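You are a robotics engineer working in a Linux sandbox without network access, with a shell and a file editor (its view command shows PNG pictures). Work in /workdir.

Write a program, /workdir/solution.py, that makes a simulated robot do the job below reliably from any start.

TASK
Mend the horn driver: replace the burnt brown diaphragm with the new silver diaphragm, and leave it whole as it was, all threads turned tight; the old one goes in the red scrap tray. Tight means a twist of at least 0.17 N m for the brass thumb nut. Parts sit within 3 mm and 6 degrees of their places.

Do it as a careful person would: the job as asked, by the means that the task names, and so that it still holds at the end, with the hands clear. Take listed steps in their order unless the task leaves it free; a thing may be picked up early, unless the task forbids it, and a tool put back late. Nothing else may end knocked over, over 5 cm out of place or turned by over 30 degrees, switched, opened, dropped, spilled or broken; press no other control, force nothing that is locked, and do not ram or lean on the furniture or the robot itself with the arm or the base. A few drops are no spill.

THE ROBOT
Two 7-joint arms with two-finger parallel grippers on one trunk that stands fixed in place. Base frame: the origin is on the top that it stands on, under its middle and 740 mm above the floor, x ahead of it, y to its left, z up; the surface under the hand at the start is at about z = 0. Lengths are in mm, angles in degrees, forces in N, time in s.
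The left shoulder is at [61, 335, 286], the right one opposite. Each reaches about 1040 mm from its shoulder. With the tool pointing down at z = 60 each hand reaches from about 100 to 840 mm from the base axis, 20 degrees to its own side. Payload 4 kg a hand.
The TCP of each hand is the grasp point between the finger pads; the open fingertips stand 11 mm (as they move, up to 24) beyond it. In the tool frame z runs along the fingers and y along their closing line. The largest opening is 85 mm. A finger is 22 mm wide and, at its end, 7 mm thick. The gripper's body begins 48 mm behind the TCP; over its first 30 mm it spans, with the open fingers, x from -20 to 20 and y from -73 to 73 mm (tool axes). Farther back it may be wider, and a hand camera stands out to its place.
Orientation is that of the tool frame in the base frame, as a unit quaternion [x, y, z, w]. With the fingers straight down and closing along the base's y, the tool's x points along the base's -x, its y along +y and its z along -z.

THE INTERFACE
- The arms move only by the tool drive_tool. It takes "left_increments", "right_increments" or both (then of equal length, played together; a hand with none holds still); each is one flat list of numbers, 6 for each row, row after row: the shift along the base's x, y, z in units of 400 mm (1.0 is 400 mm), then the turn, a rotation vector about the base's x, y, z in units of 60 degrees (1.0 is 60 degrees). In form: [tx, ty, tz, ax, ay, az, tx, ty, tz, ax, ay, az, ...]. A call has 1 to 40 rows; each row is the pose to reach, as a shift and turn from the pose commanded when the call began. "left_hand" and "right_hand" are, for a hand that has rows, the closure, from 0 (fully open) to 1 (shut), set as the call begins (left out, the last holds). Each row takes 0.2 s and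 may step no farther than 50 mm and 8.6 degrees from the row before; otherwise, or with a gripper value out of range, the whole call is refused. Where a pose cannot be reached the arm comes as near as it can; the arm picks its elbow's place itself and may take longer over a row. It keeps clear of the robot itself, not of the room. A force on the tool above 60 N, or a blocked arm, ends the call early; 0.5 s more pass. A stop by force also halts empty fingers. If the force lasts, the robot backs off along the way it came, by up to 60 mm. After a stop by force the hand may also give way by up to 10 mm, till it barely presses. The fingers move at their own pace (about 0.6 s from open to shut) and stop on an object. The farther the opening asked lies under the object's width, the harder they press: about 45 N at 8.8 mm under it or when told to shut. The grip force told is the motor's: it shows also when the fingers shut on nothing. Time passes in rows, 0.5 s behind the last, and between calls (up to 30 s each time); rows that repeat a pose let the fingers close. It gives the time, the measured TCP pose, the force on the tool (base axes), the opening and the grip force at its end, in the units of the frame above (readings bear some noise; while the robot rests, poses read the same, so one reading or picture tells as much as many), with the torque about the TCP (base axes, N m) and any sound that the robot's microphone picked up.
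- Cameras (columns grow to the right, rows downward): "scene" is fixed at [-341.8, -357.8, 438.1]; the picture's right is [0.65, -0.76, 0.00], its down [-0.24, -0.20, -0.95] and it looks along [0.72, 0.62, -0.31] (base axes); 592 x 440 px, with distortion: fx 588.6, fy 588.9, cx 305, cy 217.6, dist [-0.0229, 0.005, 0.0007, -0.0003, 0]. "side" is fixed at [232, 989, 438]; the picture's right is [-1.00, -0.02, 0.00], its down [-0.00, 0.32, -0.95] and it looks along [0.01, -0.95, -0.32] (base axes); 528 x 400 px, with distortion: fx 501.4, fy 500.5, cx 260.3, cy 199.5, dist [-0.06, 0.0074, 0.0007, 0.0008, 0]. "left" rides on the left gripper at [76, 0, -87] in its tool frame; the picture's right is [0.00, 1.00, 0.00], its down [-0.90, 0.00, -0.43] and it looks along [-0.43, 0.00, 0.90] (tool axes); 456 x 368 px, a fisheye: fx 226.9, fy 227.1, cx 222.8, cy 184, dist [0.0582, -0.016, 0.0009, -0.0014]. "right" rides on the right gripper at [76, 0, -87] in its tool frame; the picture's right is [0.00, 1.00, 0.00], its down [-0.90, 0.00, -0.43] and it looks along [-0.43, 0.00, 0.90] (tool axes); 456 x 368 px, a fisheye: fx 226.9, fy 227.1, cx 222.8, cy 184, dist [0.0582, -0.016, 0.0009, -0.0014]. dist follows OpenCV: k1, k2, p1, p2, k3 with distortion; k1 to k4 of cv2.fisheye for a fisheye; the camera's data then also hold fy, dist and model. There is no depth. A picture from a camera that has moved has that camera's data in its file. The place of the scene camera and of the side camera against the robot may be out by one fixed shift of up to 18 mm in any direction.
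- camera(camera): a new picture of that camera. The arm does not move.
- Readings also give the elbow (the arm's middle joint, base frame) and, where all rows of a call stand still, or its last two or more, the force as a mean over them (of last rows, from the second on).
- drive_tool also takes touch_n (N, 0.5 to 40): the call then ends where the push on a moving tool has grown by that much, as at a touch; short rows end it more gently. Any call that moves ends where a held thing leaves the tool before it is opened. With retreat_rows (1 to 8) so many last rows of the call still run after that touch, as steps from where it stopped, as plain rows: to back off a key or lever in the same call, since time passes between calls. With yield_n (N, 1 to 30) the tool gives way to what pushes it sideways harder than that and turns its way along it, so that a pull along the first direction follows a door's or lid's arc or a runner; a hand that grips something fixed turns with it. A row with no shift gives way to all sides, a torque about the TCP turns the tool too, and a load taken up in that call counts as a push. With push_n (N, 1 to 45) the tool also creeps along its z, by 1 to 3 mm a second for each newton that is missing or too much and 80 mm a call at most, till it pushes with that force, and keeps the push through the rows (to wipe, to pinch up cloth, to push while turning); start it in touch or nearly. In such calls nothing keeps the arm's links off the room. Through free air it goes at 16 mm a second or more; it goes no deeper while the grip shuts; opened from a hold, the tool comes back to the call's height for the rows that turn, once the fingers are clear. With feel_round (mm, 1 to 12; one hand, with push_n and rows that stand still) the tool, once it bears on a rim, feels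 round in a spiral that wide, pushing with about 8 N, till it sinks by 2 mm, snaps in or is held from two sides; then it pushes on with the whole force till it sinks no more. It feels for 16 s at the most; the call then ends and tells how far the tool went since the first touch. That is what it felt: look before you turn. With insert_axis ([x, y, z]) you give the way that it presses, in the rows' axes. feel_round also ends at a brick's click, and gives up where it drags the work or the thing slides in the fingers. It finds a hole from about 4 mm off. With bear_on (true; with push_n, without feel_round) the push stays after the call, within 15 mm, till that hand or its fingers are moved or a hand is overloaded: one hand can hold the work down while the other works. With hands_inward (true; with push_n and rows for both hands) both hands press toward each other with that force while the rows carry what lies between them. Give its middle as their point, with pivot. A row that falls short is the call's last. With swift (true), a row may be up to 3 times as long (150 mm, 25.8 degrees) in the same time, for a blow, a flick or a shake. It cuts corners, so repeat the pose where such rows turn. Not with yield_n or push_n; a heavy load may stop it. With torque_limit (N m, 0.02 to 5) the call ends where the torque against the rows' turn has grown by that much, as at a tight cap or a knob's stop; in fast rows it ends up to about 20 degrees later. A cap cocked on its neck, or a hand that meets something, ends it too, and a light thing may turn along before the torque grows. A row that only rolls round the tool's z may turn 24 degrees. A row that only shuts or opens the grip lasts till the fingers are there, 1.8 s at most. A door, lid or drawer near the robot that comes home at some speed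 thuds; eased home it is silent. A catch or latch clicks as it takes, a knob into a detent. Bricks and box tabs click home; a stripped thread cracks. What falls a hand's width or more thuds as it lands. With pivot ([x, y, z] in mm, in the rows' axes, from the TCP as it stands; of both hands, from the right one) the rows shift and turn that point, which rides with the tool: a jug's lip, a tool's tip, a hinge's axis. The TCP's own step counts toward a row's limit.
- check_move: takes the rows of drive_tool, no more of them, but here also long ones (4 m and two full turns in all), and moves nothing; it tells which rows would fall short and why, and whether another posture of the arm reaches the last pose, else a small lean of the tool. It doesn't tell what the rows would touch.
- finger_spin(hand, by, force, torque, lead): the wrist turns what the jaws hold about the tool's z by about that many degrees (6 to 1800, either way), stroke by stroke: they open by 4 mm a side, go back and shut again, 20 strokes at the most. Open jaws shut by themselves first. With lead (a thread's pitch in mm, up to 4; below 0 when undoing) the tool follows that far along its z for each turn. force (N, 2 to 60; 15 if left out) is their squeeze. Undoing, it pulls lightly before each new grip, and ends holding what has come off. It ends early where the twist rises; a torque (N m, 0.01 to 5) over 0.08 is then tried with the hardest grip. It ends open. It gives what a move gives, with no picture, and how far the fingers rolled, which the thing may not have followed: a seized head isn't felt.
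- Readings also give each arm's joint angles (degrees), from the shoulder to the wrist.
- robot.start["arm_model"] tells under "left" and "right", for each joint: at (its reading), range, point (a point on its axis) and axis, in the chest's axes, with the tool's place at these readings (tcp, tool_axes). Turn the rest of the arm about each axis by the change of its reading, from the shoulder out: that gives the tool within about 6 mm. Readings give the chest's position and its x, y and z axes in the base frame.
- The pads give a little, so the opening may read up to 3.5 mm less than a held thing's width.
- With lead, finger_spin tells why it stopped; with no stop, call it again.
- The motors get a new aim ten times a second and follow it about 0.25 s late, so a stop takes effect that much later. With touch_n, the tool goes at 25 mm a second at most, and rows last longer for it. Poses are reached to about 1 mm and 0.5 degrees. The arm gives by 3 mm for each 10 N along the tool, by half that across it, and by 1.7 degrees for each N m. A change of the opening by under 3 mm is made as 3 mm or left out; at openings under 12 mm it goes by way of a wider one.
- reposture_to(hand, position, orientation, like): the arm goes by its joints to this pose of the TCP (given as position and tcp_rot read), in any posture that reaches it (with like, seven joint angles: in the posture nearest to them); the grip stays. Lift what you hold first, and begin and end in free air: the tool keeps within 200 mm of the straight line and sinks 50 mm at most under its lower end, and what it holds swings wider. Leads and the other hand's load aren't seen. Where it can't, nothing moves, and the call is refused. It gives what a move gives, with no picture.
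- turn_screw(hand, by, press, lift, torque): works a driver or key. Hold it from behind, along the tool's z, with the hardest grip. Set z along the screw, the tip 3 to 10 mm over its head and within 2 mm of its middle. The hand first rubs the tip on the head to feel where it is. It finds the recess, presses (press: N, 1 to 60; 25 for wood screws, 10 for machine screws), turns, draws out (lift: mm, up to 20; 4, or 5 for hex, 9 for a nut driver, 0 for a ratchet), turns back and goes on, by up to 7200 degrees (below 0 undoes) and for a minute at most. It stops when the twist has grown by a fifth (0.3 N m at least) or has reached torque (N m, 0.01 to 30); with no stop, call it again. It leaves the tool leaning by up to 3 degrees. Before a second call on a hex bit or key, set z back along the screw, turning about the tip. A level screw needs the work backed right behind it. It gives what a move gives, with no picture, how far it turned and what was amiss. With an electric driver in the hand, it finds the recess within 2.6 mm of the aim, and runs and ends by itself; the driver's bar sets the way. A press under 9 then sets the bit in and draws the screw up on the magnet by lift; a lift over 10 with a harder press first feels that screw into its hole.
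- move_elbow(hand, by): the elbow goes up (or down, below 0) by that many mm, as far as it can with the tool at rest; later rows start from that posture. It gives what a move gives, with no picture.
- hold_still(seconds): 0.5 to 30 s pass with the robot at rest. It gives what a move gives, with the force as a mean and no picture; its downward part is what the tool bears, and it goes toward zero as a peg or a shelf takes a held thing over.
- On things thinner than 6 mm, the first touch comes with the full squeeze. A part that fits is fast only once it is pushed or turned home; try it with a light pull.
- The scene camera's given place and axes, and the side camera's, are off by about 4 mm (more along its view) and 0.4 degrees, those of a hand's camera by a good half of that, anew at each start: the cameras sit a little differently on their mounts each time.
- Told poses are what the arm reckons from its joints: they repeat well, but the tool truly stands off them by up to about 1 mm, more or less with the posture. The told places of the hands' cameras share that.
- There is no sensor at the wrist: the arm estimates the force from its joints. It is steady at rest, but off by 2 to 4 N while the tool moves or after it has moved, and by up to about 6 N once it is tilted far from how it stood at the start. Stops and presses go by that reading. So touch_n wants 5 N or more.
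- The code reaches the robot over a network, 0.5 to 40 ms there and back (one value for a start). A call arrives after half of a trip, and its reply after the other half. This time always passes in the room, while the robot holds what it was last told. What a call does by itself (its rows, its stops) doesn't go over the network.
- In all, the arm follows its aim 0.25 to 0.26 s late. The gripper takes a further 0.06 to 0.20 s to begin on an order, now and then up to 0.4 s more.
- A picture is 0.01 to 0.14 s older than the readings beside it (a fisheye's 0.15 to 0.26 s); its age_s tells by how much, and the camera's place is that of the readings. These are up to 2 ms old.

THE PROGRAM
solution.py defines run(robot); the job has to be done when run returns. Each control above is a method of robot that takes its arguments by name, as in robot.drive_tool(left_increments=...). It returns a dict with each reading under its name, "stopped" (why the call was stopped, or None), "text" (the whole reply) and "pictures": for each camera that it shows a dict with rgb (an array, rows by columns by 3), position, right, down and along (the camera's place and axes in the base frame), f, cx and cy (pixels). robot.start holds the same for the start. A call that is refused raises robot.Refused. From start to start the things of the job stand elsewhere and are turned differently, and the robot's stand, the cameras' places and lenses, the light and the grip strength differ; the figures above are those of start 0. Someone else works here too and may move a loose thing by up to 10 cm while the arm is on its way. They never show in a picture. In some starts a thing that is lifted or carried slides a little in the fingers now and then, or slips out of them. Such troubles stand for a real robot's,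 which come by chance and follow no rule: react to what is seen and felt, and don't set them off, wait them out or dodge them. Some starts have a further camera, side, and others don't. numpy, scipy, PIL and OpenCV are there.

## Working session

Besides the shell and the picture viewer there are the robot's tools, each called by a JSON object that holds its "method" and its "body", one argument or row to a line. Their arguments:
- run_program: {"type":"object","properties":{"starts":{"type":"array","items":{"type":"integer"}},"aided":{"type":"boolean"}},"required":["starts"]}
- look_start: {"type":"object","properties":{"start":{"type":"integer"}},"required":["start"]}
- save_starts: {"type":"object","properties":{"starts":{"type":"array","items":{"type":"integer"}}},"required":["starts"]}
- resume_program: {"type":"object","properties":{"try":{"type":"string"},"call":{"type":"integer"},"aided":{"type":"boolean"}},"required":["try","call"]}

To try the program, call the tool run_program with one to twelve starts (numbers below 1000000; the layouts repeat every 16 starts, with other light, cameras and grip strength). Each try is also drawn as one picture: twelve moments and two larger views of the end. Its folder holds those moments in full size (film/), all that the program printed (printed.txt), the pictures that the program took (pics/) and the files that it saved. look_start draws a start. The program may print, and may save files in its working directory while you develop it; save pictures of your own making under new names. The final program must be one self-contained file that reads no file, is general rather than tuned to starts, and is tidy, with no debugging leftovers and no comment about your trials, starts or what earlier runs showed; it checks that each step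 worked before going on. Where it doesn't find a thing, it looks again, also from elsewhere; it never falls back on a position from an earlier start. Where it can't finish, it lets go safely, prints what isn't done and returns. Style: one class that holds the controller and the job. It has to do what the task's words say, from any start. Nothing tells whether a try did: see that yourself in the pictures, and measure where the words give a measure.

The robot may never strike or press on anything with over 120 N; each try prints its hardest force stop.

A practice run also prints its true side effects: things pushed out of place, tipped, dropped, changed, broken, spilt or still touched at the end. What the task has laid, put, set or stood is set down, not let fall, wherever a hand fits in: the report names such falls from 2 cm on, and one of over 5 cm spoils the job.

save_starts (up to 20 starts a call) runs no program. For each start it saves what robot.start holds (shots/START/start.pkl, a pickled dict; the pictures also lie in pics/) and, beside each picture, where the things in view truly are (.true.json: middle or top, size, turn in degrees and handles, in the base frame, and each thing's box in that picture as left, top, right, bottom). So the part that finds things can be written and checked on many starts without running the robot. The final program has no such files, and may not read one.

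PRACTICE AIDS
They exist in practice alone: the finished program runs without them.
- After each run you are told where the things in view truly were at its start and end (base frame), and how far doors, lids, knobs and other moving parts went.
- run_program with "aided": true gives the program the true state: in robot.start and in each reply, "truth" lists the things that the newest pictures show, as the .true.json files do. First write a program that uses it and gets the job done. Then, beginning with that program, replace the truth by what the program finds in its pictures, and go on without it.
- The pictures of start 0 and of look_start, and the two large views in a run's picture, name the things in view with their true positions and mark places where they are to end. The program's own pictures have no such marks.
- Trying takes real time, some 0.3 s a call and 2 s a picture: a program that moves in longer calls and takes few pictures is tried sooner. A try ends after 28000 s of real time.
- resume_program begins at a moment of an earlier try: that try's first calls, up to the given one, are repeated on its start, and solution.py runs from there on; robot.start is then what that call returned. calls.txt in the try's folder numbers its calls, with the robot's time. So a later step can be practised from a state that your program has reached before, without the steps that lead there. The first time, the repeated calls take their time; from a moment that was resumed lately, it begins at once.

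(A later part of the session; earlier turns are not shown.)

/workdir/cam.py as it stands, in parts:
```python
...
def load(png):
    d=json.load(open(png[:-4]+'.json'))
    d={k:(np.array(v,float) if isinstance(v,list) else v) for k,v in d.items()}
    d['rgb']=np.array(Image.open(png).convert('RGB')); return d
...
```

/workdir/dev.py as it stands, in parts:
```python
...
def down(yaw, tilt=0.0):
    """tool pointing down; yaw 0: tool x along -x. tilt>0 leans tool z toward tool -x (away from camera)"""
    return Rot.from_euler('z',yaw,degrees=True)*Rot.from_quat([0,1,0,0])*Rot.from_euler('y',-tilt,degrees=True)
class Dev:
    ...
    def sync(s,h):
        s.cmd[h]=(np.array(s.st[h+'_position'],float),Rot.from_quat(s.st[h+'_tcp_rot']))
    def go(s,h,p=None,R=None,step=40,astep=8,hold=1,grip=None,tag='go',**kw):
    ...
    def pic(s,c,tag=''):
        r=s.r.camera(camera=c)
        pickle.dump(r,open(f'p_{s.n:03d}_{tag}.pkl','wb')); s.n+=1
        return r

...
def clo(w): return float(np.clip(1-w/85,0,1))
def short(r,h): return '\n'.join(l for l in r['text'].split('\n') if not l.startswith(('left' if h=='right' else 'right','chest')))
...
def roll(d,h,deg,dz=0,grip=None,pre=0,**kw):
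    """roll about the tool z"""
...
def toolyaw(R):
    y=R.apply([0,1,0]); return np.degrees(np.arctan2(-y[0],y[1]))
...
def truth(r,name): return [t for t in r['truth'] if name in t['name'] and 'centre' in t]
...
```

{"method": "resume_program", "body": {
  "try": "006_start10",
  "call": 224,
  "aided": true
}}

```text
start 10: the program ran to its end; ended at 873 s after 170 calls; force stops 0; side effects: none; picture: runs/008_start10/film.png
truly, at the start (base frame, mm): horn driver magnet middle [537.0, -113.0, 41.0], turned -17.0 degrees; new silver diaphragm middle [615.0, 75.0, 8.0], turned -138.0 degrees; blue clamp ring middle [537.0, -113.0, 61.0], turned -17.0 degrees; black back cover middle [537.0, -113.0, 74.0], turned -17.0 degrees; brass thumb nut middle [578.0, -92.0, 83.0], turned -17.0 degrees; brass thumb nut middle [516.0, -73.0, 83.0], turned -17.0 degrees; brass thumb nut middle [497.0, -135.0, 83.0], turned -17.0 degrees; brass thumb nut middle [559.0, -154.0, 83.0], turned -17.0 degrees; burnt brown diaphragm middle [537.0, -113.0, 51.0], turned -17.0 degrees; red scrap tray top [893.0, 67.0, 4.0], turned 7.0 degrees; leaflet middle [598.0, 373.0, 133.0], turned 10.0 degrees
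truly, at the end (base frame, mm): horn driver magnet middle [538.0, -113.0, 41.0], turned -17.0 degrees; new silver diaphragm middle [615.0, 75.0, 8.0], turned -138.0 degrees; blue clamp ring middle [538.0, -113.0, 61.0], turned -17.0 degrees; yellow damping pad middle [538.0, -112.0, 67.0], turned -14.0 degrees; black back cover middle [538.0, -113.0, 74.0], turned -16.0 degrees; brass thumb nut middle [437.0, -243.0, 13.0], turned 93.0 degrees; brass thumb nut middle [578.0, -91.0, 83.0], turned 126.0 degrees; brass thumb nut middle [578.0, -242.0, 13.0], turned 95.0 degrees; brass thumb nut middle [650.0, -243.0, 13.0], turned 93.0 degrees; burnt brown diaphragm middle [538.0, -113.0, 51.0], turned -16.0 degrees; red scrap tray top [893.0, 67.0, 4.0], turned 7.0 degrees; red scrap tray middle [893.0, 67.0, 15.0], turned 7.0 degrees
.148, 0.0, 0.0] F [1.1, 0.1, -1.7] T [0.17, 0.2, -0.37] w 22.1 17.9 J [28.8, 44.5, 8.0, 74.6, -6.4, 61.3, -37.1] stop None []
PROBE nut 0 0 0 home 115.0 t 711.7 p [577.6, -91.8, 115.4] q [0.989, -0.148, 0.0, 0.0] F [0.8, 0.3, 0.1] T [-0.03, 0.19, 0.01] w 22.1 17.8 J [28.8, 45.0, 7.9, 75.3, -6.5, 60.0, -37.0] stop stopped in row 7 (right hand): the force on the tool changed by as much as was asked; the commanded pose now lies on the row's line, as far along as the tool got []
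[('brass thumb ', [437.0, -243.0, 13.0], 93.0, 0), ('brass thumb ', [578.0, -91.0, 88.0], 95.0, 0), ('brass thumb ', [578.0, -242.0, 13.0], 95.0, 0), ('brass thumb ', [650.0, -243.0, 13.0], 93.0, 0)]
time_s: 743.0
right_position: [577.7, -91.6, 115.7]
right_tcp_rot: [0.989, -0.149, -0.002, 0.004]
right_wrist_force: [0.6, -0.6, 0.7]
right_mean force: [0.66, -0.55, 0.67]
right_torque: [0.14, 0.11, -0.07]
right_grip_width: 32.3
right_grasp_force: 0.0
right_joint angles: [28.1, 45.3, 6.4, 74.6, -4.9, 60.8, -38.3]
right_elbow: [327.1, -194.1, 580.9]
fingers rolled: 360.0
strokes: 4 51.09374189376831
[('brass thumb ', [437.0, -243.0, 13.0], 93.0, 0), ('brass thumb ', [578.0, -91.0, 87.0], 95.0, 0), ('brass thumb ', [578.0, -242.0, 13.0], 95.0, 0), ('brass thumb ', [650.0, -243.0, 13.0], 93.0, 0)]
time_s: 803.6
right_position: [577.9, -91.9, 116.5]
right_tcp_rot: [-0.114, 0.993, 0.004, -0.001]
right_wrist_force: [1.3, -0.5, -0.9]
right_mean force: [1.31, -0.52, -0.91]
right_torque: [-0.06, 0.41, -0.05]
right_grip_width: 32.3
right_grasp_force: 0.1
right_joint angles: [45.2, 49.6, 41.0, 76.1, -33.6, 66.5, -167.8]
right_elbow: [293.0, -105.8, 554.8]
fingers rolled: 870.0
strokes: 6 149.8598165512085
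[('brass thumb ', [437.0, -243.0, 13.0], 93.0, 0), ('brass thumb ', [578.0, -91.0, 85.0], -55.0, 0), ('brass thumb ', [578.0, -242.0, 13.0], 95.0, 0), ('brass thumb ', [650.0, -243.0, 13.0], 93.0, 0)]
time_s: 872.6
right_position: [578.1, -91.7, 116.0]
right_tcp_rot: [-0.115, 0.993, 0.001, 0.005]
right_wrist_force: [-0.3, -0.1, -0.6]
right_mean force: [-0.4, -0.06, -0.65]
right_torque: [0.14, -0.05, -0.12]
right_grip_width: 32.3
right_grasp_force: 0.1
right_joint angles: [45.7, 49.3, 41.1, 76.9, -33.3, 65.3, -167.9]
right_elbow: [290.0, -104.1, 557.0]
fingers rolled: 900.0
strokes: 6 257.3399467468262
[('brass thumb ', [437.0, -243.0, 13.0], 93.0, 0), ('brass thumb ', [578.0, -91.0, 83.0], 126.0, 0), ('brass thumb ', [578.0, -242.0, 13.0], 95.0, 0), ('brass thumb ', [650.0, -243.0, 13.0], 93.0, 0)]
```

```bash
cd /workdir; R=$(ls -d runs/*_start10 | tail -1); echo $R; grep -v '^go\|^\. \|^roll\|^\[(.horn' $R/printed.txt | sed 's/ q \[[^]]*\]//; s/ J \[[^]]*\]//; s/stopped in row.*asked.*/TOUCH/' | cut -c1-420 | head -110
```

```text
runs/008_start10
CHECK {'stopped': None, 'text': 'right hand would fall short: row 1 (row 1: joint 4 at its end (1 is at the shoulder); short by 275.0 mm and 0.0 degrees; no clear posture reaches the last pose from here)', 'right hand would fall short': 'row 1 (row 1: joint 4 at its end (1 is at the shoulder); short by 275.0 mm and 0.0 degrees; no clear posture reaches the last pose from here)', 'pictures': {}}
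CHECK {'stopped': None, 'text': 'right hand would fall short: row 1 (row 1: joint 6 at its end (1 is at the shoulder); short by 142.0 mm and 0.0 degrees; no clear posture reaches the last pose from here)', 'right hand would fall short': 'row 1 (row 1: joint 6 at its end (1 is at the shoulder); short by 142.0 mm and 0.0 degrees; no clear posture reaches the last pose from here)', 'pictures': {}}
CHECK {'stopped': None, 'text': 'every row is in reach', 'every row is in reach': '', 'pictures': {}}
grip ring t 500.6 p [537.5, -113.3, 77.2] F [0.4, 0.6, -0.5] T [-0.1, 0.05, 0.03] w 58.9 17.4 stop None []
time_s: 506.8
right_position: [537.6, -113.3, 150.3]
right_tcp_rot: [0.989, -0.15, 0.0, 0.0]
right_wrist_force: [0.5, 0.4, -1.7]
right_torque: [-0.1, -0.02, -0.12]
right_grip_width: 58.9
right_grasp_force: 16.7
right_joint angles: [31.8, 37.4, 12.7, 83.9, -8.9, 59.8, -34.4]
right_elbow: [281.2, -199.0, 619.0]
right hand out of reach, approached as far as the arm can: row 1
OVER ring [ 537.7 -113. ] t 509.6 p [537.7, -113.1, 106.6] F [0.5, 0.3, -1.0] T [-0.18, 0.11, -0.04] w 58.9 17.2 stop None []
PROBE ring 0 0 0 home 77.4 t 513.5 p [537.5, -112.9, 76.9] F [-0.6, -1.0, 3.7] T [-0.03, 0.16, -0.04] w 58.9 17.0 stop None []
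OVER ring [ 537.  -112.8] t 516.1 p [537.7, -113.4, 106.0] F [0.1, 0.5, -2.1] T [-0.24, 0.04, -0.22] w 58.9 16.9 stop None []
PROBE ring 0.7 0 0 home 77.4 t 520.1 p [536.8, -112.6, 77.0] F [-0.4, 0.0, 0.5] T [-0.16, 0.15, 0.07] w 58.9 16.9 stop TOUCH
OVER ring [ 536.4 -112.6] t 522.5 p [537.3, -112.8, 106.3] F [0.2, 0.8, -2.0] T [-0.13, -0.07, -0.12] w 58.9 17.2 stop None []
PROBE ring 1.4 0 0 home 77.4 t 526.4 p [536.8, -112.6, 76.9] F [0.7, -0.8, 3.7] T [-0.26, 0.2, 0.12] w 58.9 16.4 stop None []
OVER ring [ 538.1 -111.7] t 529.0 p [537.9, -111.9, 106.3] F [0.3, 0.1, -2.1] T [-0.12, 0.0, -0.19] w 58.9 16.5 stop None []
PROBE ring 0 -1.4 0 home 77.4 t 530.5 p [538.0, -111.9, 102.1] F [0.2, -0.6, -0.7] T [0.0, 0.16, -0.12] w 58.9 16.7 stop TOUCH
OVER ring [ 537.1 -114.9] t 532.5 p [537.4, -114.8, 106.3] F [1.4, 0.8, -1.7] T [-0.07, 0.31, -0.17] w 58.9 16.7 stop None []
PROBE ring 0 2 0 home 77.4 t 536.6 p [537.4, -114.1, 76.9] F [0.0, 1.1, 0.4] T [-0.07, 0.13, 0.15] w 58.9 16.9 stop TOUCH
OVER ring [ 537.7 -113. ] t 539.0 p [537.2, -113.3, 106.5] F [0.0, -0.5, -2.1] T [0.16, -0.13, -0.11] w 58.9 17.0 stop None []
PROBE ring 0 0 1.5 home 77.4 t 542.9 p [537.6, -113.5, 77.3] F [0.1, 0.0, 1.6] T [-0.01, 0.12, -0.01] w 58.9 17.4 stop TOUCH
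OVER ring [ 537.7 -113. ] t 545.3 p [536.9, -112.4, 106.0] F [0.1, -0.2, -0.9] T [0.02, 0.04, -0.18] w 58.9 16.8 stop None []
PROBE ring 0 0 2.5 home 77.4 t 546.9 p [537.1, -112.6, 102.2] F [0.6, -0.4, 0.6] T [0.05, 0.13, 0.04] w 58.9 17.3 stop TOUCH
OVER ring [ 535.3 -112.3] t 548.9 p [535.8, -112.2, 106.5] F [0.9, -0.4, -1.6] T [0.04, 0.22, -0.09] w 58.9 17.0 stop None []
PROBE ring 2.5 0 0 home 77.4 t 552.8 p [536.5, -112.9, 77.2] F [1.4, -0.5, 1.0] T [-0.08, 0.09, -0.02] w 58.9 17.0 stop TOUCH
time_s: 560.3
right_position: [537.8, -113.4, 77.3]
right_tcp_rot: [0.989, -0.149, -0.004, -0.001]
right_wrist_force: [0.4, 0.1, 1.1]
right_mean force: [0.72, -1.02, 6.98]
right_torque: [-0.19, 0.21, -0.12]
right_grip_width: 58.9
right_grasp_force: 17.0
right_joint angles: [30.4, 43.3, 10.6, 87.9, -9.7, 50.0, -33.4]
right_elbow: [313.0, -188.0, 591.0]
right joints allow a turn about the tool's z of: [180.0, -260.0]
the right tool went since the first touch: [1.3, -0.5, -0.1]
stopped in row 2 (right hand): it sank and bears again, or is held from two sides; the commanded pose is now the measured one 16.394707679748535
set ring t 569.0 p [419.7, 10.5, 21.1] F [-0.5, -0.3, -0.4] T [0.01, 0.21, -0.07] w 58.9 17.0 stop TOUCH
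grip old t 580.2 p [538.1, -113.3, 67.5] F [0.4, 0.2, -0.8] T [-0.19, 0.03, -0.14] w 56.0 18.0 stop None []
OVER dia [ 537.7 -113. ] t 587.1 p [538.1, -113.1, 75.6] F [-0.2, 0.0, 0.1] T [-0.06, -0.04, 0.12] w 56.0 18.2 stop None []
PROBE dia 0 0 0 home 67.5 t 589.1 p [538.0, -113.2, 67.9] F [0.5, -0.1, -0.5] T [-0.03, 0.16, 0.07] w 56.0 17.5 stop TOUCH
OVER dia [ 537.  -112.8] t 591.1 p [537.1, -113.0, 75.4] F [0.4, 0.0, -1.6] T [0.04, 0.19, -0.14] w 56.0 17.5 stop None []
PROBE dia 0.7 0 0 home 67.5 t 593.1 p [537.5, -113.2, 67.6] F [-0.1, 0.2, 0.2] T [0.07, 0.04, -0.02] w 56.0 17.6 stop TOUCH
OVER dia [ 536.4 -112.6] t 595.1 p [536.2, -111.7, 75.5] F [-0.2, -0.6, -2.0] T [0.14, 0.0, -0.17] w 56.0 17.2 stop None []
PROBE dia 1.4 0 0 home 67.5 t 597.0 p [537.1, -113.2, 67.3] F [0.0, -0.8, -0.1] T [-0.01, 0.13, 0.02] w 56.0 17.8 stop TOUCH
OVER dia [ 538.1 -111.7] t 599.0 p [537.9, -111.5, 75.5] F [0.4, -0.4, -0.8] T [-0.09, 0.13, -0.02] w 56.0 17.3 stop None []
PROBE dia 0 -1.4 0 home 67.5 t 600.8 p [538.2, -112.3, 69.1] F [0.0, 0.1, 0.1] T [-0.12, -0.06, -0.06] w 56.0 17.7 stop TOUCH
OVER dia [ 537.1 -114.9] t 602.8 p [537.0, -114.8, 75.2] F [0.2, 0.8, -1.4] T [-0.04, 0.16, -0.16] w 56.0 17.9 stop None []
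PROBE dia 0 2 0 home 67.5 t 604.8 p [537.4, -114.3, 67.3] F [-0.4, 0.4, 0.1] T [-0.11, -0.04, 0.13] w 56.0 17.8 stop TOUCH
OVER dia [ 534.8 -112.1] t 606.8 p [535.0, -112.2, 75.4] F [0.2, -0.1, -1.2] T [-0.01, 0.06, -0.03] w 56.0 17.5 stop None []
PROBE dia 3 0 0 home 67.5 t 608.7 p [536.0, -113.2, 68.0] F [-0.1, 0.0, 0.5] T [-0.04, 0.14, 0.04] w 56.0 17.1 stop TOUCH
OVER dia [ 537.7 -113. ] t 610.8 p [537.6, -113.4, 75.5] F [-0.7, 0.3, -1.4] T [-0.08, -0.06, -0.15] w 56.0 17.3 stop None []
PROBE dia 0 0 0 home 67.5 t 612.6 p [537.8, -113.2, 68.0] F [-0.5, 0.1, -0.5] T [-0.02, -0.04, 0.18] w 56.0 17.6 stop TOUCH
grip ring t 622.4 p [420.2, 9.7, 22.0] F [0.8, -0.2, -0.6] T [0.03, 0.12, 0.08] w 58.9 17.1 stop None []
set ring t 632.5 p [537.7, -113.1, 77.9] F [0.0, -0.1, 0.6] T [0.05, 0.06, 0.09] w 58.9 17.2 stop TOUCH
grip cover t 643.6 p [367.7, -113.3, 24.9] F [0.6, -0.3, -0.7] T [-0.09, -0.04, -0.02] w 58.9 17.0 stop None []
OVER cover [ 537.7 -113. ] t 651.8 p [537.8, -112.9, 109.7] F [0.3, -0.4, -1.2] T [-0.01, 0.24, 0.07] w 58.9 17.7 stop None []
PROBE cover 0 0 0 home 90.9 t 654.8 p [537.6, -112.9, 90.4] F [-0.5, 0.4, 1.1] T [-0.08, 0.0, 0.09] w 58.9 16.9 stop TOUCH
OVER cover [ 536.4 -112.6] t 657.0 p [536.7, -113.0, 109.6] F [-0.7, 0.2, -1.2] T [0.0, 0.14, -0.18] w 58.9 17.2 stop None []
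PROBE cover 1.4 0 0 home 90.9 t 659.9 p [536.5, -112.9, 90.4] F [-1.0, -1.2, 3.6] T [0.1, 0.17, 0.08] w 58.9 17.3 stop None []
OVER cover [ 537.1 -114.9] t 662.3 p [536.9, -115.3, 109.7] F [0.4, 0.0, -1.6] T [-0.02, 0.21, -0.13] w 58.9 17.3 stop None []
PROBE cover 0 2 0 home 90.9 t 665.3 p [537.1, -114.7, 90.1] F [0.1, 0.9, -0.6] T [0.05, 0.06, -0.1] w 58.9 18.0 stop TOUCH
OVER cover [ 537.7 -113. ] t 667.5 p [537.7, -113.3, 110.1] F [0.5, -0.7, -2.3] T [0.08, 0.24, -0.13] w 58.9 17.2 stop None []
PROBE cover 0 0 0 home 90.9 t 670.7 p [537.6, -112.9, 89.8] F [0.4, -0.2, 0.8] T [-0.05, 0.28, 0.13] w 58.9 16.6 stop TOUCH
grip nut t 680.1 p [505.9, -243.0, 39.3] F [0.3, 0.2, -0.4] T [-0.08, 0.11, -0.13] w 22.1 16.3 stop None []
OVER nut [578.3 -91.4] t 687.8 p [577.9, -91.5, 123.9] F [0.5, 0.7, -0.9] T [-0.04, 0.18, 0.02] w 22.1 16.4 stop None []
PROBE nut 0 0 0 home 115.0 t 689.7 p [577.6, -91.9, 114.5] F [-0.9, -0.4, 2.8] T [-0.15, 0.17, 0.07] w 22.1 16.4 stop None []
OVER nut [577.6 -91.2] t 691.9 p [577.7, -91.0, 123.9] F [0.3, 0.1, -1.1] T [-0.18, 0.05, 0.07] w 22.1 16.8 stop None []
PROBE nut 0.7 0 0 home 115.0 t 693.9 p [577.5, -91.7, 115.0] F [0.2, 0.5, 0.5] T [-0.1, 0.08, 0.03] w 22.1 16.3 stop TOUCH
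OVER nut [577. -91.] t 696.0 p [577.7, -90.9, 123.5] F [0.9, 0.2, -0.7] T [-0.11, 0.06, -0.2] w 22.1 17.3 stop None []
PROBE nut 1.4 0 0 home 115.0 t 697.5 p [577.0, -91.1, 120.0] F [0.2, -0.3, -0.2] T [-0.04, 0.0, -0.12] w 22.1 17.4 stop TOUCH
OVER nut [578.7 -90.1] t 699.5 p [578.7, -90.0, 123.3] F [-0.3, -0.5, -0.9] T [-0.05, -0.03, 0.09] w 22.1 17.7 stop None []
PROBE nut 0 -1.4 0 home 115.0 t 700.9 p [579.2, -90.0, 120.9] F [-0.6, -0.6, 0.9] T [-0.08, -0.01, -0.01] w 22.1 17.6 stop TOUCH
OVER nut [577.7 -93.3] t 702.9 p [577.0, -92.9, 124.1] F [0.5, 0.1, -1.9] T [0.0, 0.16, -0.26] w 22.1 18.1 stop None []
PROBE nut 0 2 0 home 115.0 t 704.4 p [577.2, -93.2, 120.7] F [-0.1, 0.1, -0.4] T [-0.28, 0.2, -0.07] w 22.1 18.0 stop TOUCH
OVER nut [580.2 -92. ] t 706.4 p [580.4, -92.5, 123.9] F [0.4, -0.2, -2.0] T [-0.18, 0.17, -0.01] w 22.1 17.7 stop None []
PROBE nut -2 0 0 home 115.0 t 707.9 p [580.5, -92.1, 120.6] F [1.2, -0.1, -0.5] T [-0.08, 0.21, 0.03] w 22.1 18.0 stop TOUCH
OVER nut [578.3 -91.4] t 709.9 p [578.2, -91.4, 124.2] F [1.1, 0.1, -1.7] T [0.17, 0.2, -0.37] w 22.1 17.9 stop None []
PROBE nut 0 0 0 home 115.0 t 711.7 p [577.6, -91.8, 115.4] F [0.8, 0.3, 0.1] T [-0.03, 0.19, 0.01] w 22.1 17.8 stop TOUCH
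[('brass thumb ', [437.0, -243.0, 13.0], 93.0, 0), ('brass thumb ', [578.0, -91.0, 88.0], 95.0, 0), ('brass thumb ', [578.0, -242.0, 13.0], 95.0, 0), ('brass thumb ', [650.0, -243.0, 13.0], 93.0, 0)]
time_s: 743.0
right_position: [577.7, -91.6, 115.7]
right_tcp_rot: [0.989, -0.149, -0.002, 0.004]
right_wrist_force: [0.6, -0.6, 0.7]
right_mean force: [0.66, -0.55, 0.67]
right_torque: [0.14, 0.11, -0.07]
right_grip_width: 32.3
right_grasp_force: 0.0
right_joint angles: [28.1, 45.3, 6.4, 74.6, -4.9, 60.8, -38.3]
right_elbow: [327.1, -194.1, 580.9]
fingers rolled: 360.0
strokes: 4 51.09374189376831
[('brass thumb ', [437.0, -243.0, 13.0], 93.0, 0), ('brass thumb ', [578.0, -91.0, 87.0], 95.0, 0), ('brass thumb ', [578.0, -242.0, 13.0], 95.0, 0), ('brass thumb ', [650.0, -243.0, 13.0], 93.0, 0)]
time_s: 803.6
right_position: [577.9, -91.9, 116.5]
right_tcp_rot: [-0.114, 0.993, 0.004, -0.001]
right_wrist_force: [1.3, -0.5, -0.9]
right_mean force: [1.31, -0.52, -0.91]
right_torque: [-0.06, 0.41, -0.05]
right_grip_width: 32.3
right_grasp_force: 0.1
right_joint angles: [45.2, 49.6, 41.0, 76.1, -33.6, 66.5, -167.8]
right_elbow: [293.0, -105.8, 554.8]
fingers rolled: 870.0
```

```bash
cd /workdir; tail -2 runs/008_start10/calls.txt; cat > solution.py <<'EOF'
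import sys,os,time,pickle
sys.path.insert(0,'/workdir')
from dev import *
def run(robot):
    k0=pickle.load(open('/workdir/shots/10/start.pkl','rb'))
    robot.start=robot.hold_still(seconds=0.5)
    d=Dev(robot); d.k0=k0; h='right'; d.show=lambda *a:None
    n=np.array([578.0,-91.7])
    def rep(tag):
        r=d.pic(h); s=d.st
        nut=[t for t in truth(r,'nut') if t['centre'][2]>50][0]; m=truth(r,'magnet')[0]
        print(tag,'Tz',s[h+'_torque'][2],'yaw %.1f'%toolyaw(Rot.from_quat(s[h+'_tcp_rot'])),'grip',s[h+'_grasp_force'],'nut',nut['centre'][2],nut['yaw'],'mag',m['centre'][:2],m['yaw'],s['stopped'])
    d.go(h,[*n,110],down(toolyaw(d.cmd[h][1])),step=3)
    roll(d,h,-270); rep('back')
    d.go(h,grip=clo(19.5),hold=2); rep('grip light')
    for k in range(14):
        roll(d,h,15); rep('light')
    d.go(h,grip=clo(32),hold=2); rep('open')
    roll(d,h,-200); rep('back')
    d.go(h,grip=clo(19.5),hold=2); rep('grip light')
    for k in range(4):
        roll(d,h,15); rep('light')
    for k in range(6):
        roll(d,h,-4); rep('undo light')
    d.go(h,grip=clo(32),hold=2); rep('open')
    d.go(h,grip=clo(10),hold=2); rep('grip hard')
    for k in range(8):
        roll(d,h,-4); rep('undo hard')
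    roll(d,h,-40); rep('undo hard')
    d.go(h,grip=clo(32),hold=2); rep('open')
    r=robot.finger_spin(hand=h,by=360,force=15,lead=0.8,torque=0.3); d.st=r; d.sync(h); print(short(r,h)); rep('spin')
    r=robot.finger_spin(hand=h,by=90,force=15,lead=0.8,torque=0.3); d.st=r; d.sync(h); print(short(r,h)); rep('spin')
    d.go(h,[*n,110],down(toolyaw(d.cmd[h][1])),step=3)
    roll(d,h,-100)
    d.go(h,grip=clo(10),hold=2); rep('grip hard')
    for k in range(16):
        roll(d,h,4); rep('tighten hard'); 
        if 'sound' in d.st['text'] or 'heard' in d.st['text']: print(short(d.st,h))
EOF
```

```text
393 872.6 s finger_spin
394 872.6 s camera
```

{"method": "resume_program", "body": {
  "try": "008_start10",
  "call": 393,
  "aided": true
}}

```text
start 10: the program ran to its end; ended at 956 s after 124 calls; force stops 0; side effects: hd nut1 is still touched; picture: runs/009_start10/film.png
truly, at the start (base frame, mm): horn driver magnet middle [537.0, -113.0, 41.0], turned -17.0 degrees; new silver diaphragm middle [615.0, 75.0, 8.0], turned -138.0 degrees; blue clamp ring middle [537.0, -113.0, 61.0], turned -17.0 degrees; black back cover middle [537.0, -113.0, 74.0], turned -17.0 degrees; brass thumb nut middle [578.0, -92.0, 83.0], turned -17.0 degrees; brass thumb nut middle [516.0, -73.0, 83.0], turned -17.0 degrees; brass thumb nut middle [497.0, -135.0, 83.0], turned -17.0 degrees; brass thumb nut middle [559.0, -154.0, 83.0], turned -17.0 degrees; burnt brown diaphragm middle [537.0, -113.0, 51.0], turned -17.0 degrees; red scrap tray top [893.0, 67.0, 4.0], turned 7.0 degrees; leaflet middle [598.0, 373.0, 133.0], turned 10.0 degrees
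truly, at the end (base frame, mm): horn driver magnet middle [538.0, -113.0, 41.0], turned -17.0 degrees; new silver diaphragm middle [615.0, 75.0, 8.0], turned -138.0 degrees; blue clamp ring middle [538.0, -113.0, 61.0], turned -17.0 degrees; yellow damping pad middle [538.0, -112.0, 67.0], turned -14.0 degrees; black back cover middle [538.0, -113.0, 74.0], turned -17.0 degrees; brass thumb nut middle [437.0, -243.0, 13.0], turned 93.0 degrees; brass thumb nut middle [578.0, -91.0, 83.0], turned 94.0 degrees; brass thumb nut middle [578.0, -242.0, 13.0], turned 95.0 degrees; brass thumb nut middle [650.0, -243.0, 13.0], turned 93.0 degrees; burnt brown diaphragm middle [538.0, -113.0, 51.0], turned -16.0 degrees; red scrap tray top [893.0, 67.0, 4.0], turned 7.0 degrees; red scrap tray middle [893.0, 67.0, 15.0], turned 7.0 degrees
t_wrist_force: [0.7, 0.0, -1.0]
right_mean force: [0.66, 0.17, -1.0]
right_torque: [-0.07, 0.27, -0.18]
right_grip_width: 32.3
right_grasp_force: 0.1
right_joint angles: [4.9, 52.1, -40.0, 74.4, 33.9, 65.2, -5.9]
right_elbow: [388.7, -309.0, 546.9]
fingers rolled: 72.0
strokes: 3
stopped: the twist at the wrist rose to the torque asked for
spin Tz -0.18 yaw -138.1 grip 0.1 nut 83.0 96.0 mag [538.0, -113.0] -17.0 the twist at the wrist rose to the torque asked for
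time_s: 939.9
right_position: [577.9, -91.9, 109.9]
right_tcp_rot: [0.965, 0.263, 0.0, -0.001]
right_wrist_force: [0.4, -0.4, -1.8]
right_mean force: [0.31, -0.18, -1.84]
right_torque: [0.09, 0.21, -0.21]
right_grip_width: 32.3
right_grasp_force: 0.0
right_joint angles: [6.4, 51.1, -36.5, 74.4, 30.8, 64.2, -15.2]
right_elbow: [383.9, -300.9, 553.0]
fingers rolled: 8.0
strokes: 2
stopped: the twist at the wrist rose to the torque asked for
spin Tz -0.21 yaw -149.5 grip 0.0 nut 83.0 97.0 mag [538.0, -113.0] -17.0 the twist at the wrist rose to the torque asked for
grip hard Tz -0.08 yaw -49.3 grip 45.5 nut 83.0 97.0 mag [538.0, -113.0] -17.0 None
tighten hard Tz 0.34 yaw -53.2 grip 44.5 nut 83.0 94.0 mag [538.0, -113.0] -17.0 None
tighten hard Tz 0.22 yaw -56.9 grip 44.3 nut 83.0 94.0 mag [538.0, -113.0] -17.0 None
tighten hard Tz 0.28 yaw -60.9 grip 44.3 nut 83.0 94.0 mag [538.0, -113.0] -17.0 None
tighten hard Tz 0.24 yaw -65.0 grip 44.5 nut 83.0 94.0 mag [538.0, -113.0] -17.0 None
tighten hard Tz 0.2 yaw -68.7 grip 44.9 nut 83.0 94.0 mag [538.0, -113.0] -17.0 None
tighten hard Tz 0.13 yaw -73.0 grip 44.7 nut 83.0 94.0 mag [538.0, -113.0] -17.0 None
tighten hard Tz 0.13 yaw -76.8 grip 45.3 nut 83.0 94.0 mag [538.0, -113.0] -17.0 None
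tighten hard Tz 0.37 yaw -80.8 grip 44.9 nut 83.0 94.0 mag [538.0, -113.0] -17.0 None
tighten hard Tz 0.06 yaw -84.7 grip 44.5 nut 83.0 94.0 mag [538.0, -113.0] -17.0 None
tighten hard Tz 0.14 yaw -88.9 grip 44.4 nut 83.0 94.0 mag [538.0, -113.0] -17.0 None
tighten hard Tz 0.29 yaw -92.9 grip 45.2 nut 83.0 94.0 mag [538.0, -113.0] -17.0 None
tighten hard Tz 0.33 yaw -96.8 grip 44.7 nut 83.0 94.0 mag [538.0, -113.0] -17.0 None
tighten hard Tz 0.35 yaw -100.9 grip 44.9 nut 83.0 94.0 mag [538.0, -113.0] -17.0 None
tighten hard Tz 0.12 yaw -105.0 grip 44.9 nut 83.0 94.0 mag [538.0, -113.0] -17.0 None
tighten hard Tz 0.09 yaw -108.8 grip 44.4 nut 83.0 94.0 mag [538.0, -113.0] -17.0 None
tighten hard Tz 0.29 yaw -112.7 grip 44.4 nut 83.0 94.0 mag [538.0, -113.0] -17.0 None
```

```bash
cd /workdir; R=$(ls -d runs/*_start10 | tail -1); echo $R; grep -v '^right_\|^time' $R/printed.txt | cut -c1-200 | head -90
```

```text
runs/009_start10
back Tz -0.18 yaw -76.4 grip 0.0 nut 83.0 126.0 mag [538.0, -113.0] -17.0 None
grip light Tz -0.2 yaw -76.8 grip 17.4 nut 83.0 126.0 mag [538.0, -113.0] -17.0 None
light Tz -0.04 yaw -91.8 grip 17.4 nut 83.0 113.0 mag [538.0, -113.0] -17.0 None
light Tz -0.01 yaw -106.5 grip 17.4 nut 83.0 106.0 mag [538.0, -113.0] -17.0 None
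light Tz 0.03 yaw -121.6 grip 17.6 nut 83.0 105.0 mag [538.0, -113.0] -17.0 None
light Tz 0.02 yaw -136.4 grip 17.4 nut 83.0 105.0 mag [538.0, -113.0] -17.0 None
light Tz -0.26 yaw -151.6 grip 17.4 nut 83.0 103.0 mag [538.0, -113.0] -17.0 None
light Tz 0.06 yaw -166.6 grip 17.0 nut 83.0 102.0 mag [538.0, -113.0] -17.0 None
light Tz -0.03 yaw 178.4 grip 17.2 nut 83.0 102.0 mag [538.0, -113.0] -17.0 None
light Tz 0.03 yaw 163.4 grip 17.6 nut 83.0 102.0 mag [538.0, -113.0] -17.0 None
light Tz -0.03 yaw 148.4 grip 18.0 nut 83.0 102.0 mag [538.0, -113.0] -17.0 None
light Tz 0.16 yaw 133.4 grip 17.6 nut 83.0 102.0 mag [538.0, -113.0] -17.0 None
light Tz -0.09 yaw 118.4 grip 17.0 nut 83.0 102.0 mag [538.0, -113.0] -17.0 None
light Tz 0.0 yaw 103.6 grip 17.4 nut 83.0 102.0 mag [538.0, -113.0] -17.0 None
light Tz -0.07 yaw 88.2 grip 16.7 nut 83.0 102.0 mag [538.0, -113.0] -17.0 None
light Tz 0.06 yaw 73.5 grip 16.9 nut 83.0 102.0 mag [538.0, -113.0] -17.0 None
open Tz 0.03 yaw 73.5 grip 0.1 nut 83.0 102.0 mag [538.0, -113.0] -17.0 None
back Tz -0.06 yaw -86.8 grip 0.0 nut 83.0 102.0 mag [538.0, -113.0] -17.0 None
grip light Tz -0.02 yaw -86.8 grip 16.6 nut 83.0 102.0 mag [538.0, -113.0] -17.0 None
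light Tz -0.03 yaw -101.7 grip 17.2 nut 83.0 102.0 mag [538.0, -113.0] -17.0 None
light Tz -0.02 yaw -116.5 grip 17.0 nut 83.0 101.0 mag [538.0, -113.0] -17.0 None
light Tz -0.06 yaw -131.3 grip 16.0 nut 83.0 101.0 mag [538.0, -113.0] -17.0 None
light Tz 0.0 yaw -146.6 grip 16.9 nut 83.0 101.0 mag [538.0, -113.0] -17.0 None
undo light Tz -0.22 yaw -143.2 grip 16.6 nut 83.0 101.0 mag [538.0, -113.0] -17.0 None
undo light Tz -0.17 yaw -139.0 grip 16.4 nut 83.0 101.0 mag [538.0, -113.0] -17.0 None
undo light Tz -0.18 yaw -135.1 grip 16.5 nut 83.0 101.0 mag [538.0, -113.0] -17.0 None
undo light Tz -0.22 yaw -130.9 grip 15.6 nut 83.0 101.0 mag [538.0, -113.0] -17.0 None
undo light Tz -0.16 yaw -127.1 grip 16.8 nut 83.0 101.0 mag [538.0, -113.0] -17.0 None
undo light Tz -0.07 yaw -122.9 grip 16.4 nut 83.0 101.0 mag [538.0, -113.0] -17.0 None
open Tz 0.07 yaw -122.9 grip 0.0 nut 83.0 101.0 mag [538.0, -113.0] -17.0 None
grip hard Tz 0.07 yaw -122.8 grip 44.5 nut 83.0 101.0 mag [538.0, -113.0] -17.0 None
undo hard Tz -0.33 yaw -119.2 grip 45.1 nut 83.0 105.0 mag [538.0, -113.0] -17.0 None
undo hard Tz -0.32 yaw -115.0 grip 44.9 nut 83.0 109.0 mag [538.0, -113.0] -17.0 None
undo hard Tz -0.18 yaw -111.1 grip 44.7 nut 83.0 113.0 mag [538.0, -113.0] -17.0 None
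undo hard Tz -0.15 yaw -107.1 grip 45.1 nut 83.0 117.0 mag [538.0, -113.0] -17.0 None
undo hard Tz -0.07 yaw -102.8 grip 44.8 nut 83.0 121.0 mag [538.0, -113.0] -17.0 None
undo hard Tz -0.23 yaw -98.9 grip 45.1 nut 83.0 125.0 mag [538.0, -113.0] -17.0 None
undo hard Tz -0.21 yaw -94.6 grip 44.8 nut 83.0 129.0 mag [538.0, -113.0] -17.0 None
undo hard Tz -0.1 yaw -90.9 grip 44.7 nut 83.0 133.0 mag [538.0, -113.0] -17.0 None
undo hard Tz -0.16 yaw -50.9 grip 44.7 nut 84.0 173.0 mag [538.0, -113.0] -17.0 None
open Tz -0.14 yaw -50.9 grip 0.1 nut 84.0 173.0 mag [538.0, -113.0] -17.0 None
fingers rolled: 72.0
strokes: 3
stopped: the twist at the wrist rose to the torque asked for
spin Tz -0.18 yaw -138.1 grip 0.1 nut 83.0 96.0 mag [538.0, -113.0] -17.0 the twist at the wrist rose to the torque asked for
fingers rolled: 8.0
strokes: 2
stopped: the twist at the wrist rose to the torque asked for
spin Tz -0.21 yaw -149.5 grip 0.0 nut 83.0 97.0 mag [538.0, -113.0] -17.0 the twist at the wrist rose to the torque asked for
grip hard Tz -0.08 yaw -49.3 grip 45.5 nut 83.0 97.0 mag [538.0, -113.0] -17.0 None
tighten hard Tz 0.34 yaw -53.2 grip 44.5 nut 83.0 94.0 mag [538.0, -113.0] -17.0 None
tighten hard Tz 0.22 yaw -56.9 grip 44.3 nut 83.0 94.0 mag [538.0, -113.0] -17.0 None
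tighten hard Tz 0.28 yaw -60.9 grip 44.3 nut 83.0 94.0 mag [538.0, -113.0] -17.0 None
tighten hard Tz 0.24 yaw -65.0 grip 44.5 nut 83.0 94.0 mag [538.0, -113.0] -17.0 None
tighten hard Tz 0.2 yaw -68.7 grip 44.9 nut 83.0 94.0 mag [538.0, -113.0] -17.0 None
tighten hard Tz 0.13 yaw -73.0 grip 44.7 nut 83.0 94.0 mag [538.0, -113.0] -17.0 None
tighten hard Tz 0.13 yaw -76.8 grip 45.3 nut 83.0 94.0 mag [538.0, -113.0] -17.0 None
tighten hard Tz 0.37 yaw -80.8 grip 44.9 nut 83.0 94.0 mag [538.0, -113.0] -17.0 None
tighten hard Tz 0.06 yaw -84.7 grip 44.5 nut 83.0 94.0 mag [538.0, -113.0] -17.0 None
tighten hard Tz 0.14 yaw -88.9 grip 44.4 nut 83.0 94.0 mag [538.0, -113.0] -17.0 None
tighten hard Tz 0.29 yaw -92.9 grip 45.2 nut 83.0 94.0 mag [538.0, -113.0] -17.0 None
tighten hard Tz 0.33 yaw -96.8 grip 44.7 nut 83.0 94.0 mag [538.0, -113.0] -17.0 None
tighten hard Tz 0.35 yaw -100.9 grip 44.9 nut 83.0 94.0 mag [538.0, -113.0] -17.0 None
tighten hard Tz 0.12 yaw -105.0 grip 44.9 nut 83.0 94.0 mag [538.0, -113.0] -17.0 None
tighten hard Tz 0.09 yaw -108.8 grip 44.4 nut 83.0 94.0 mag [538.0, -113.0] -17.0 None
tighten hard Tz 0.29 yaw -112.7 grip 44.4 nut 83.0 94.0 mag [538.0, -113.0] -17.0 None
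```

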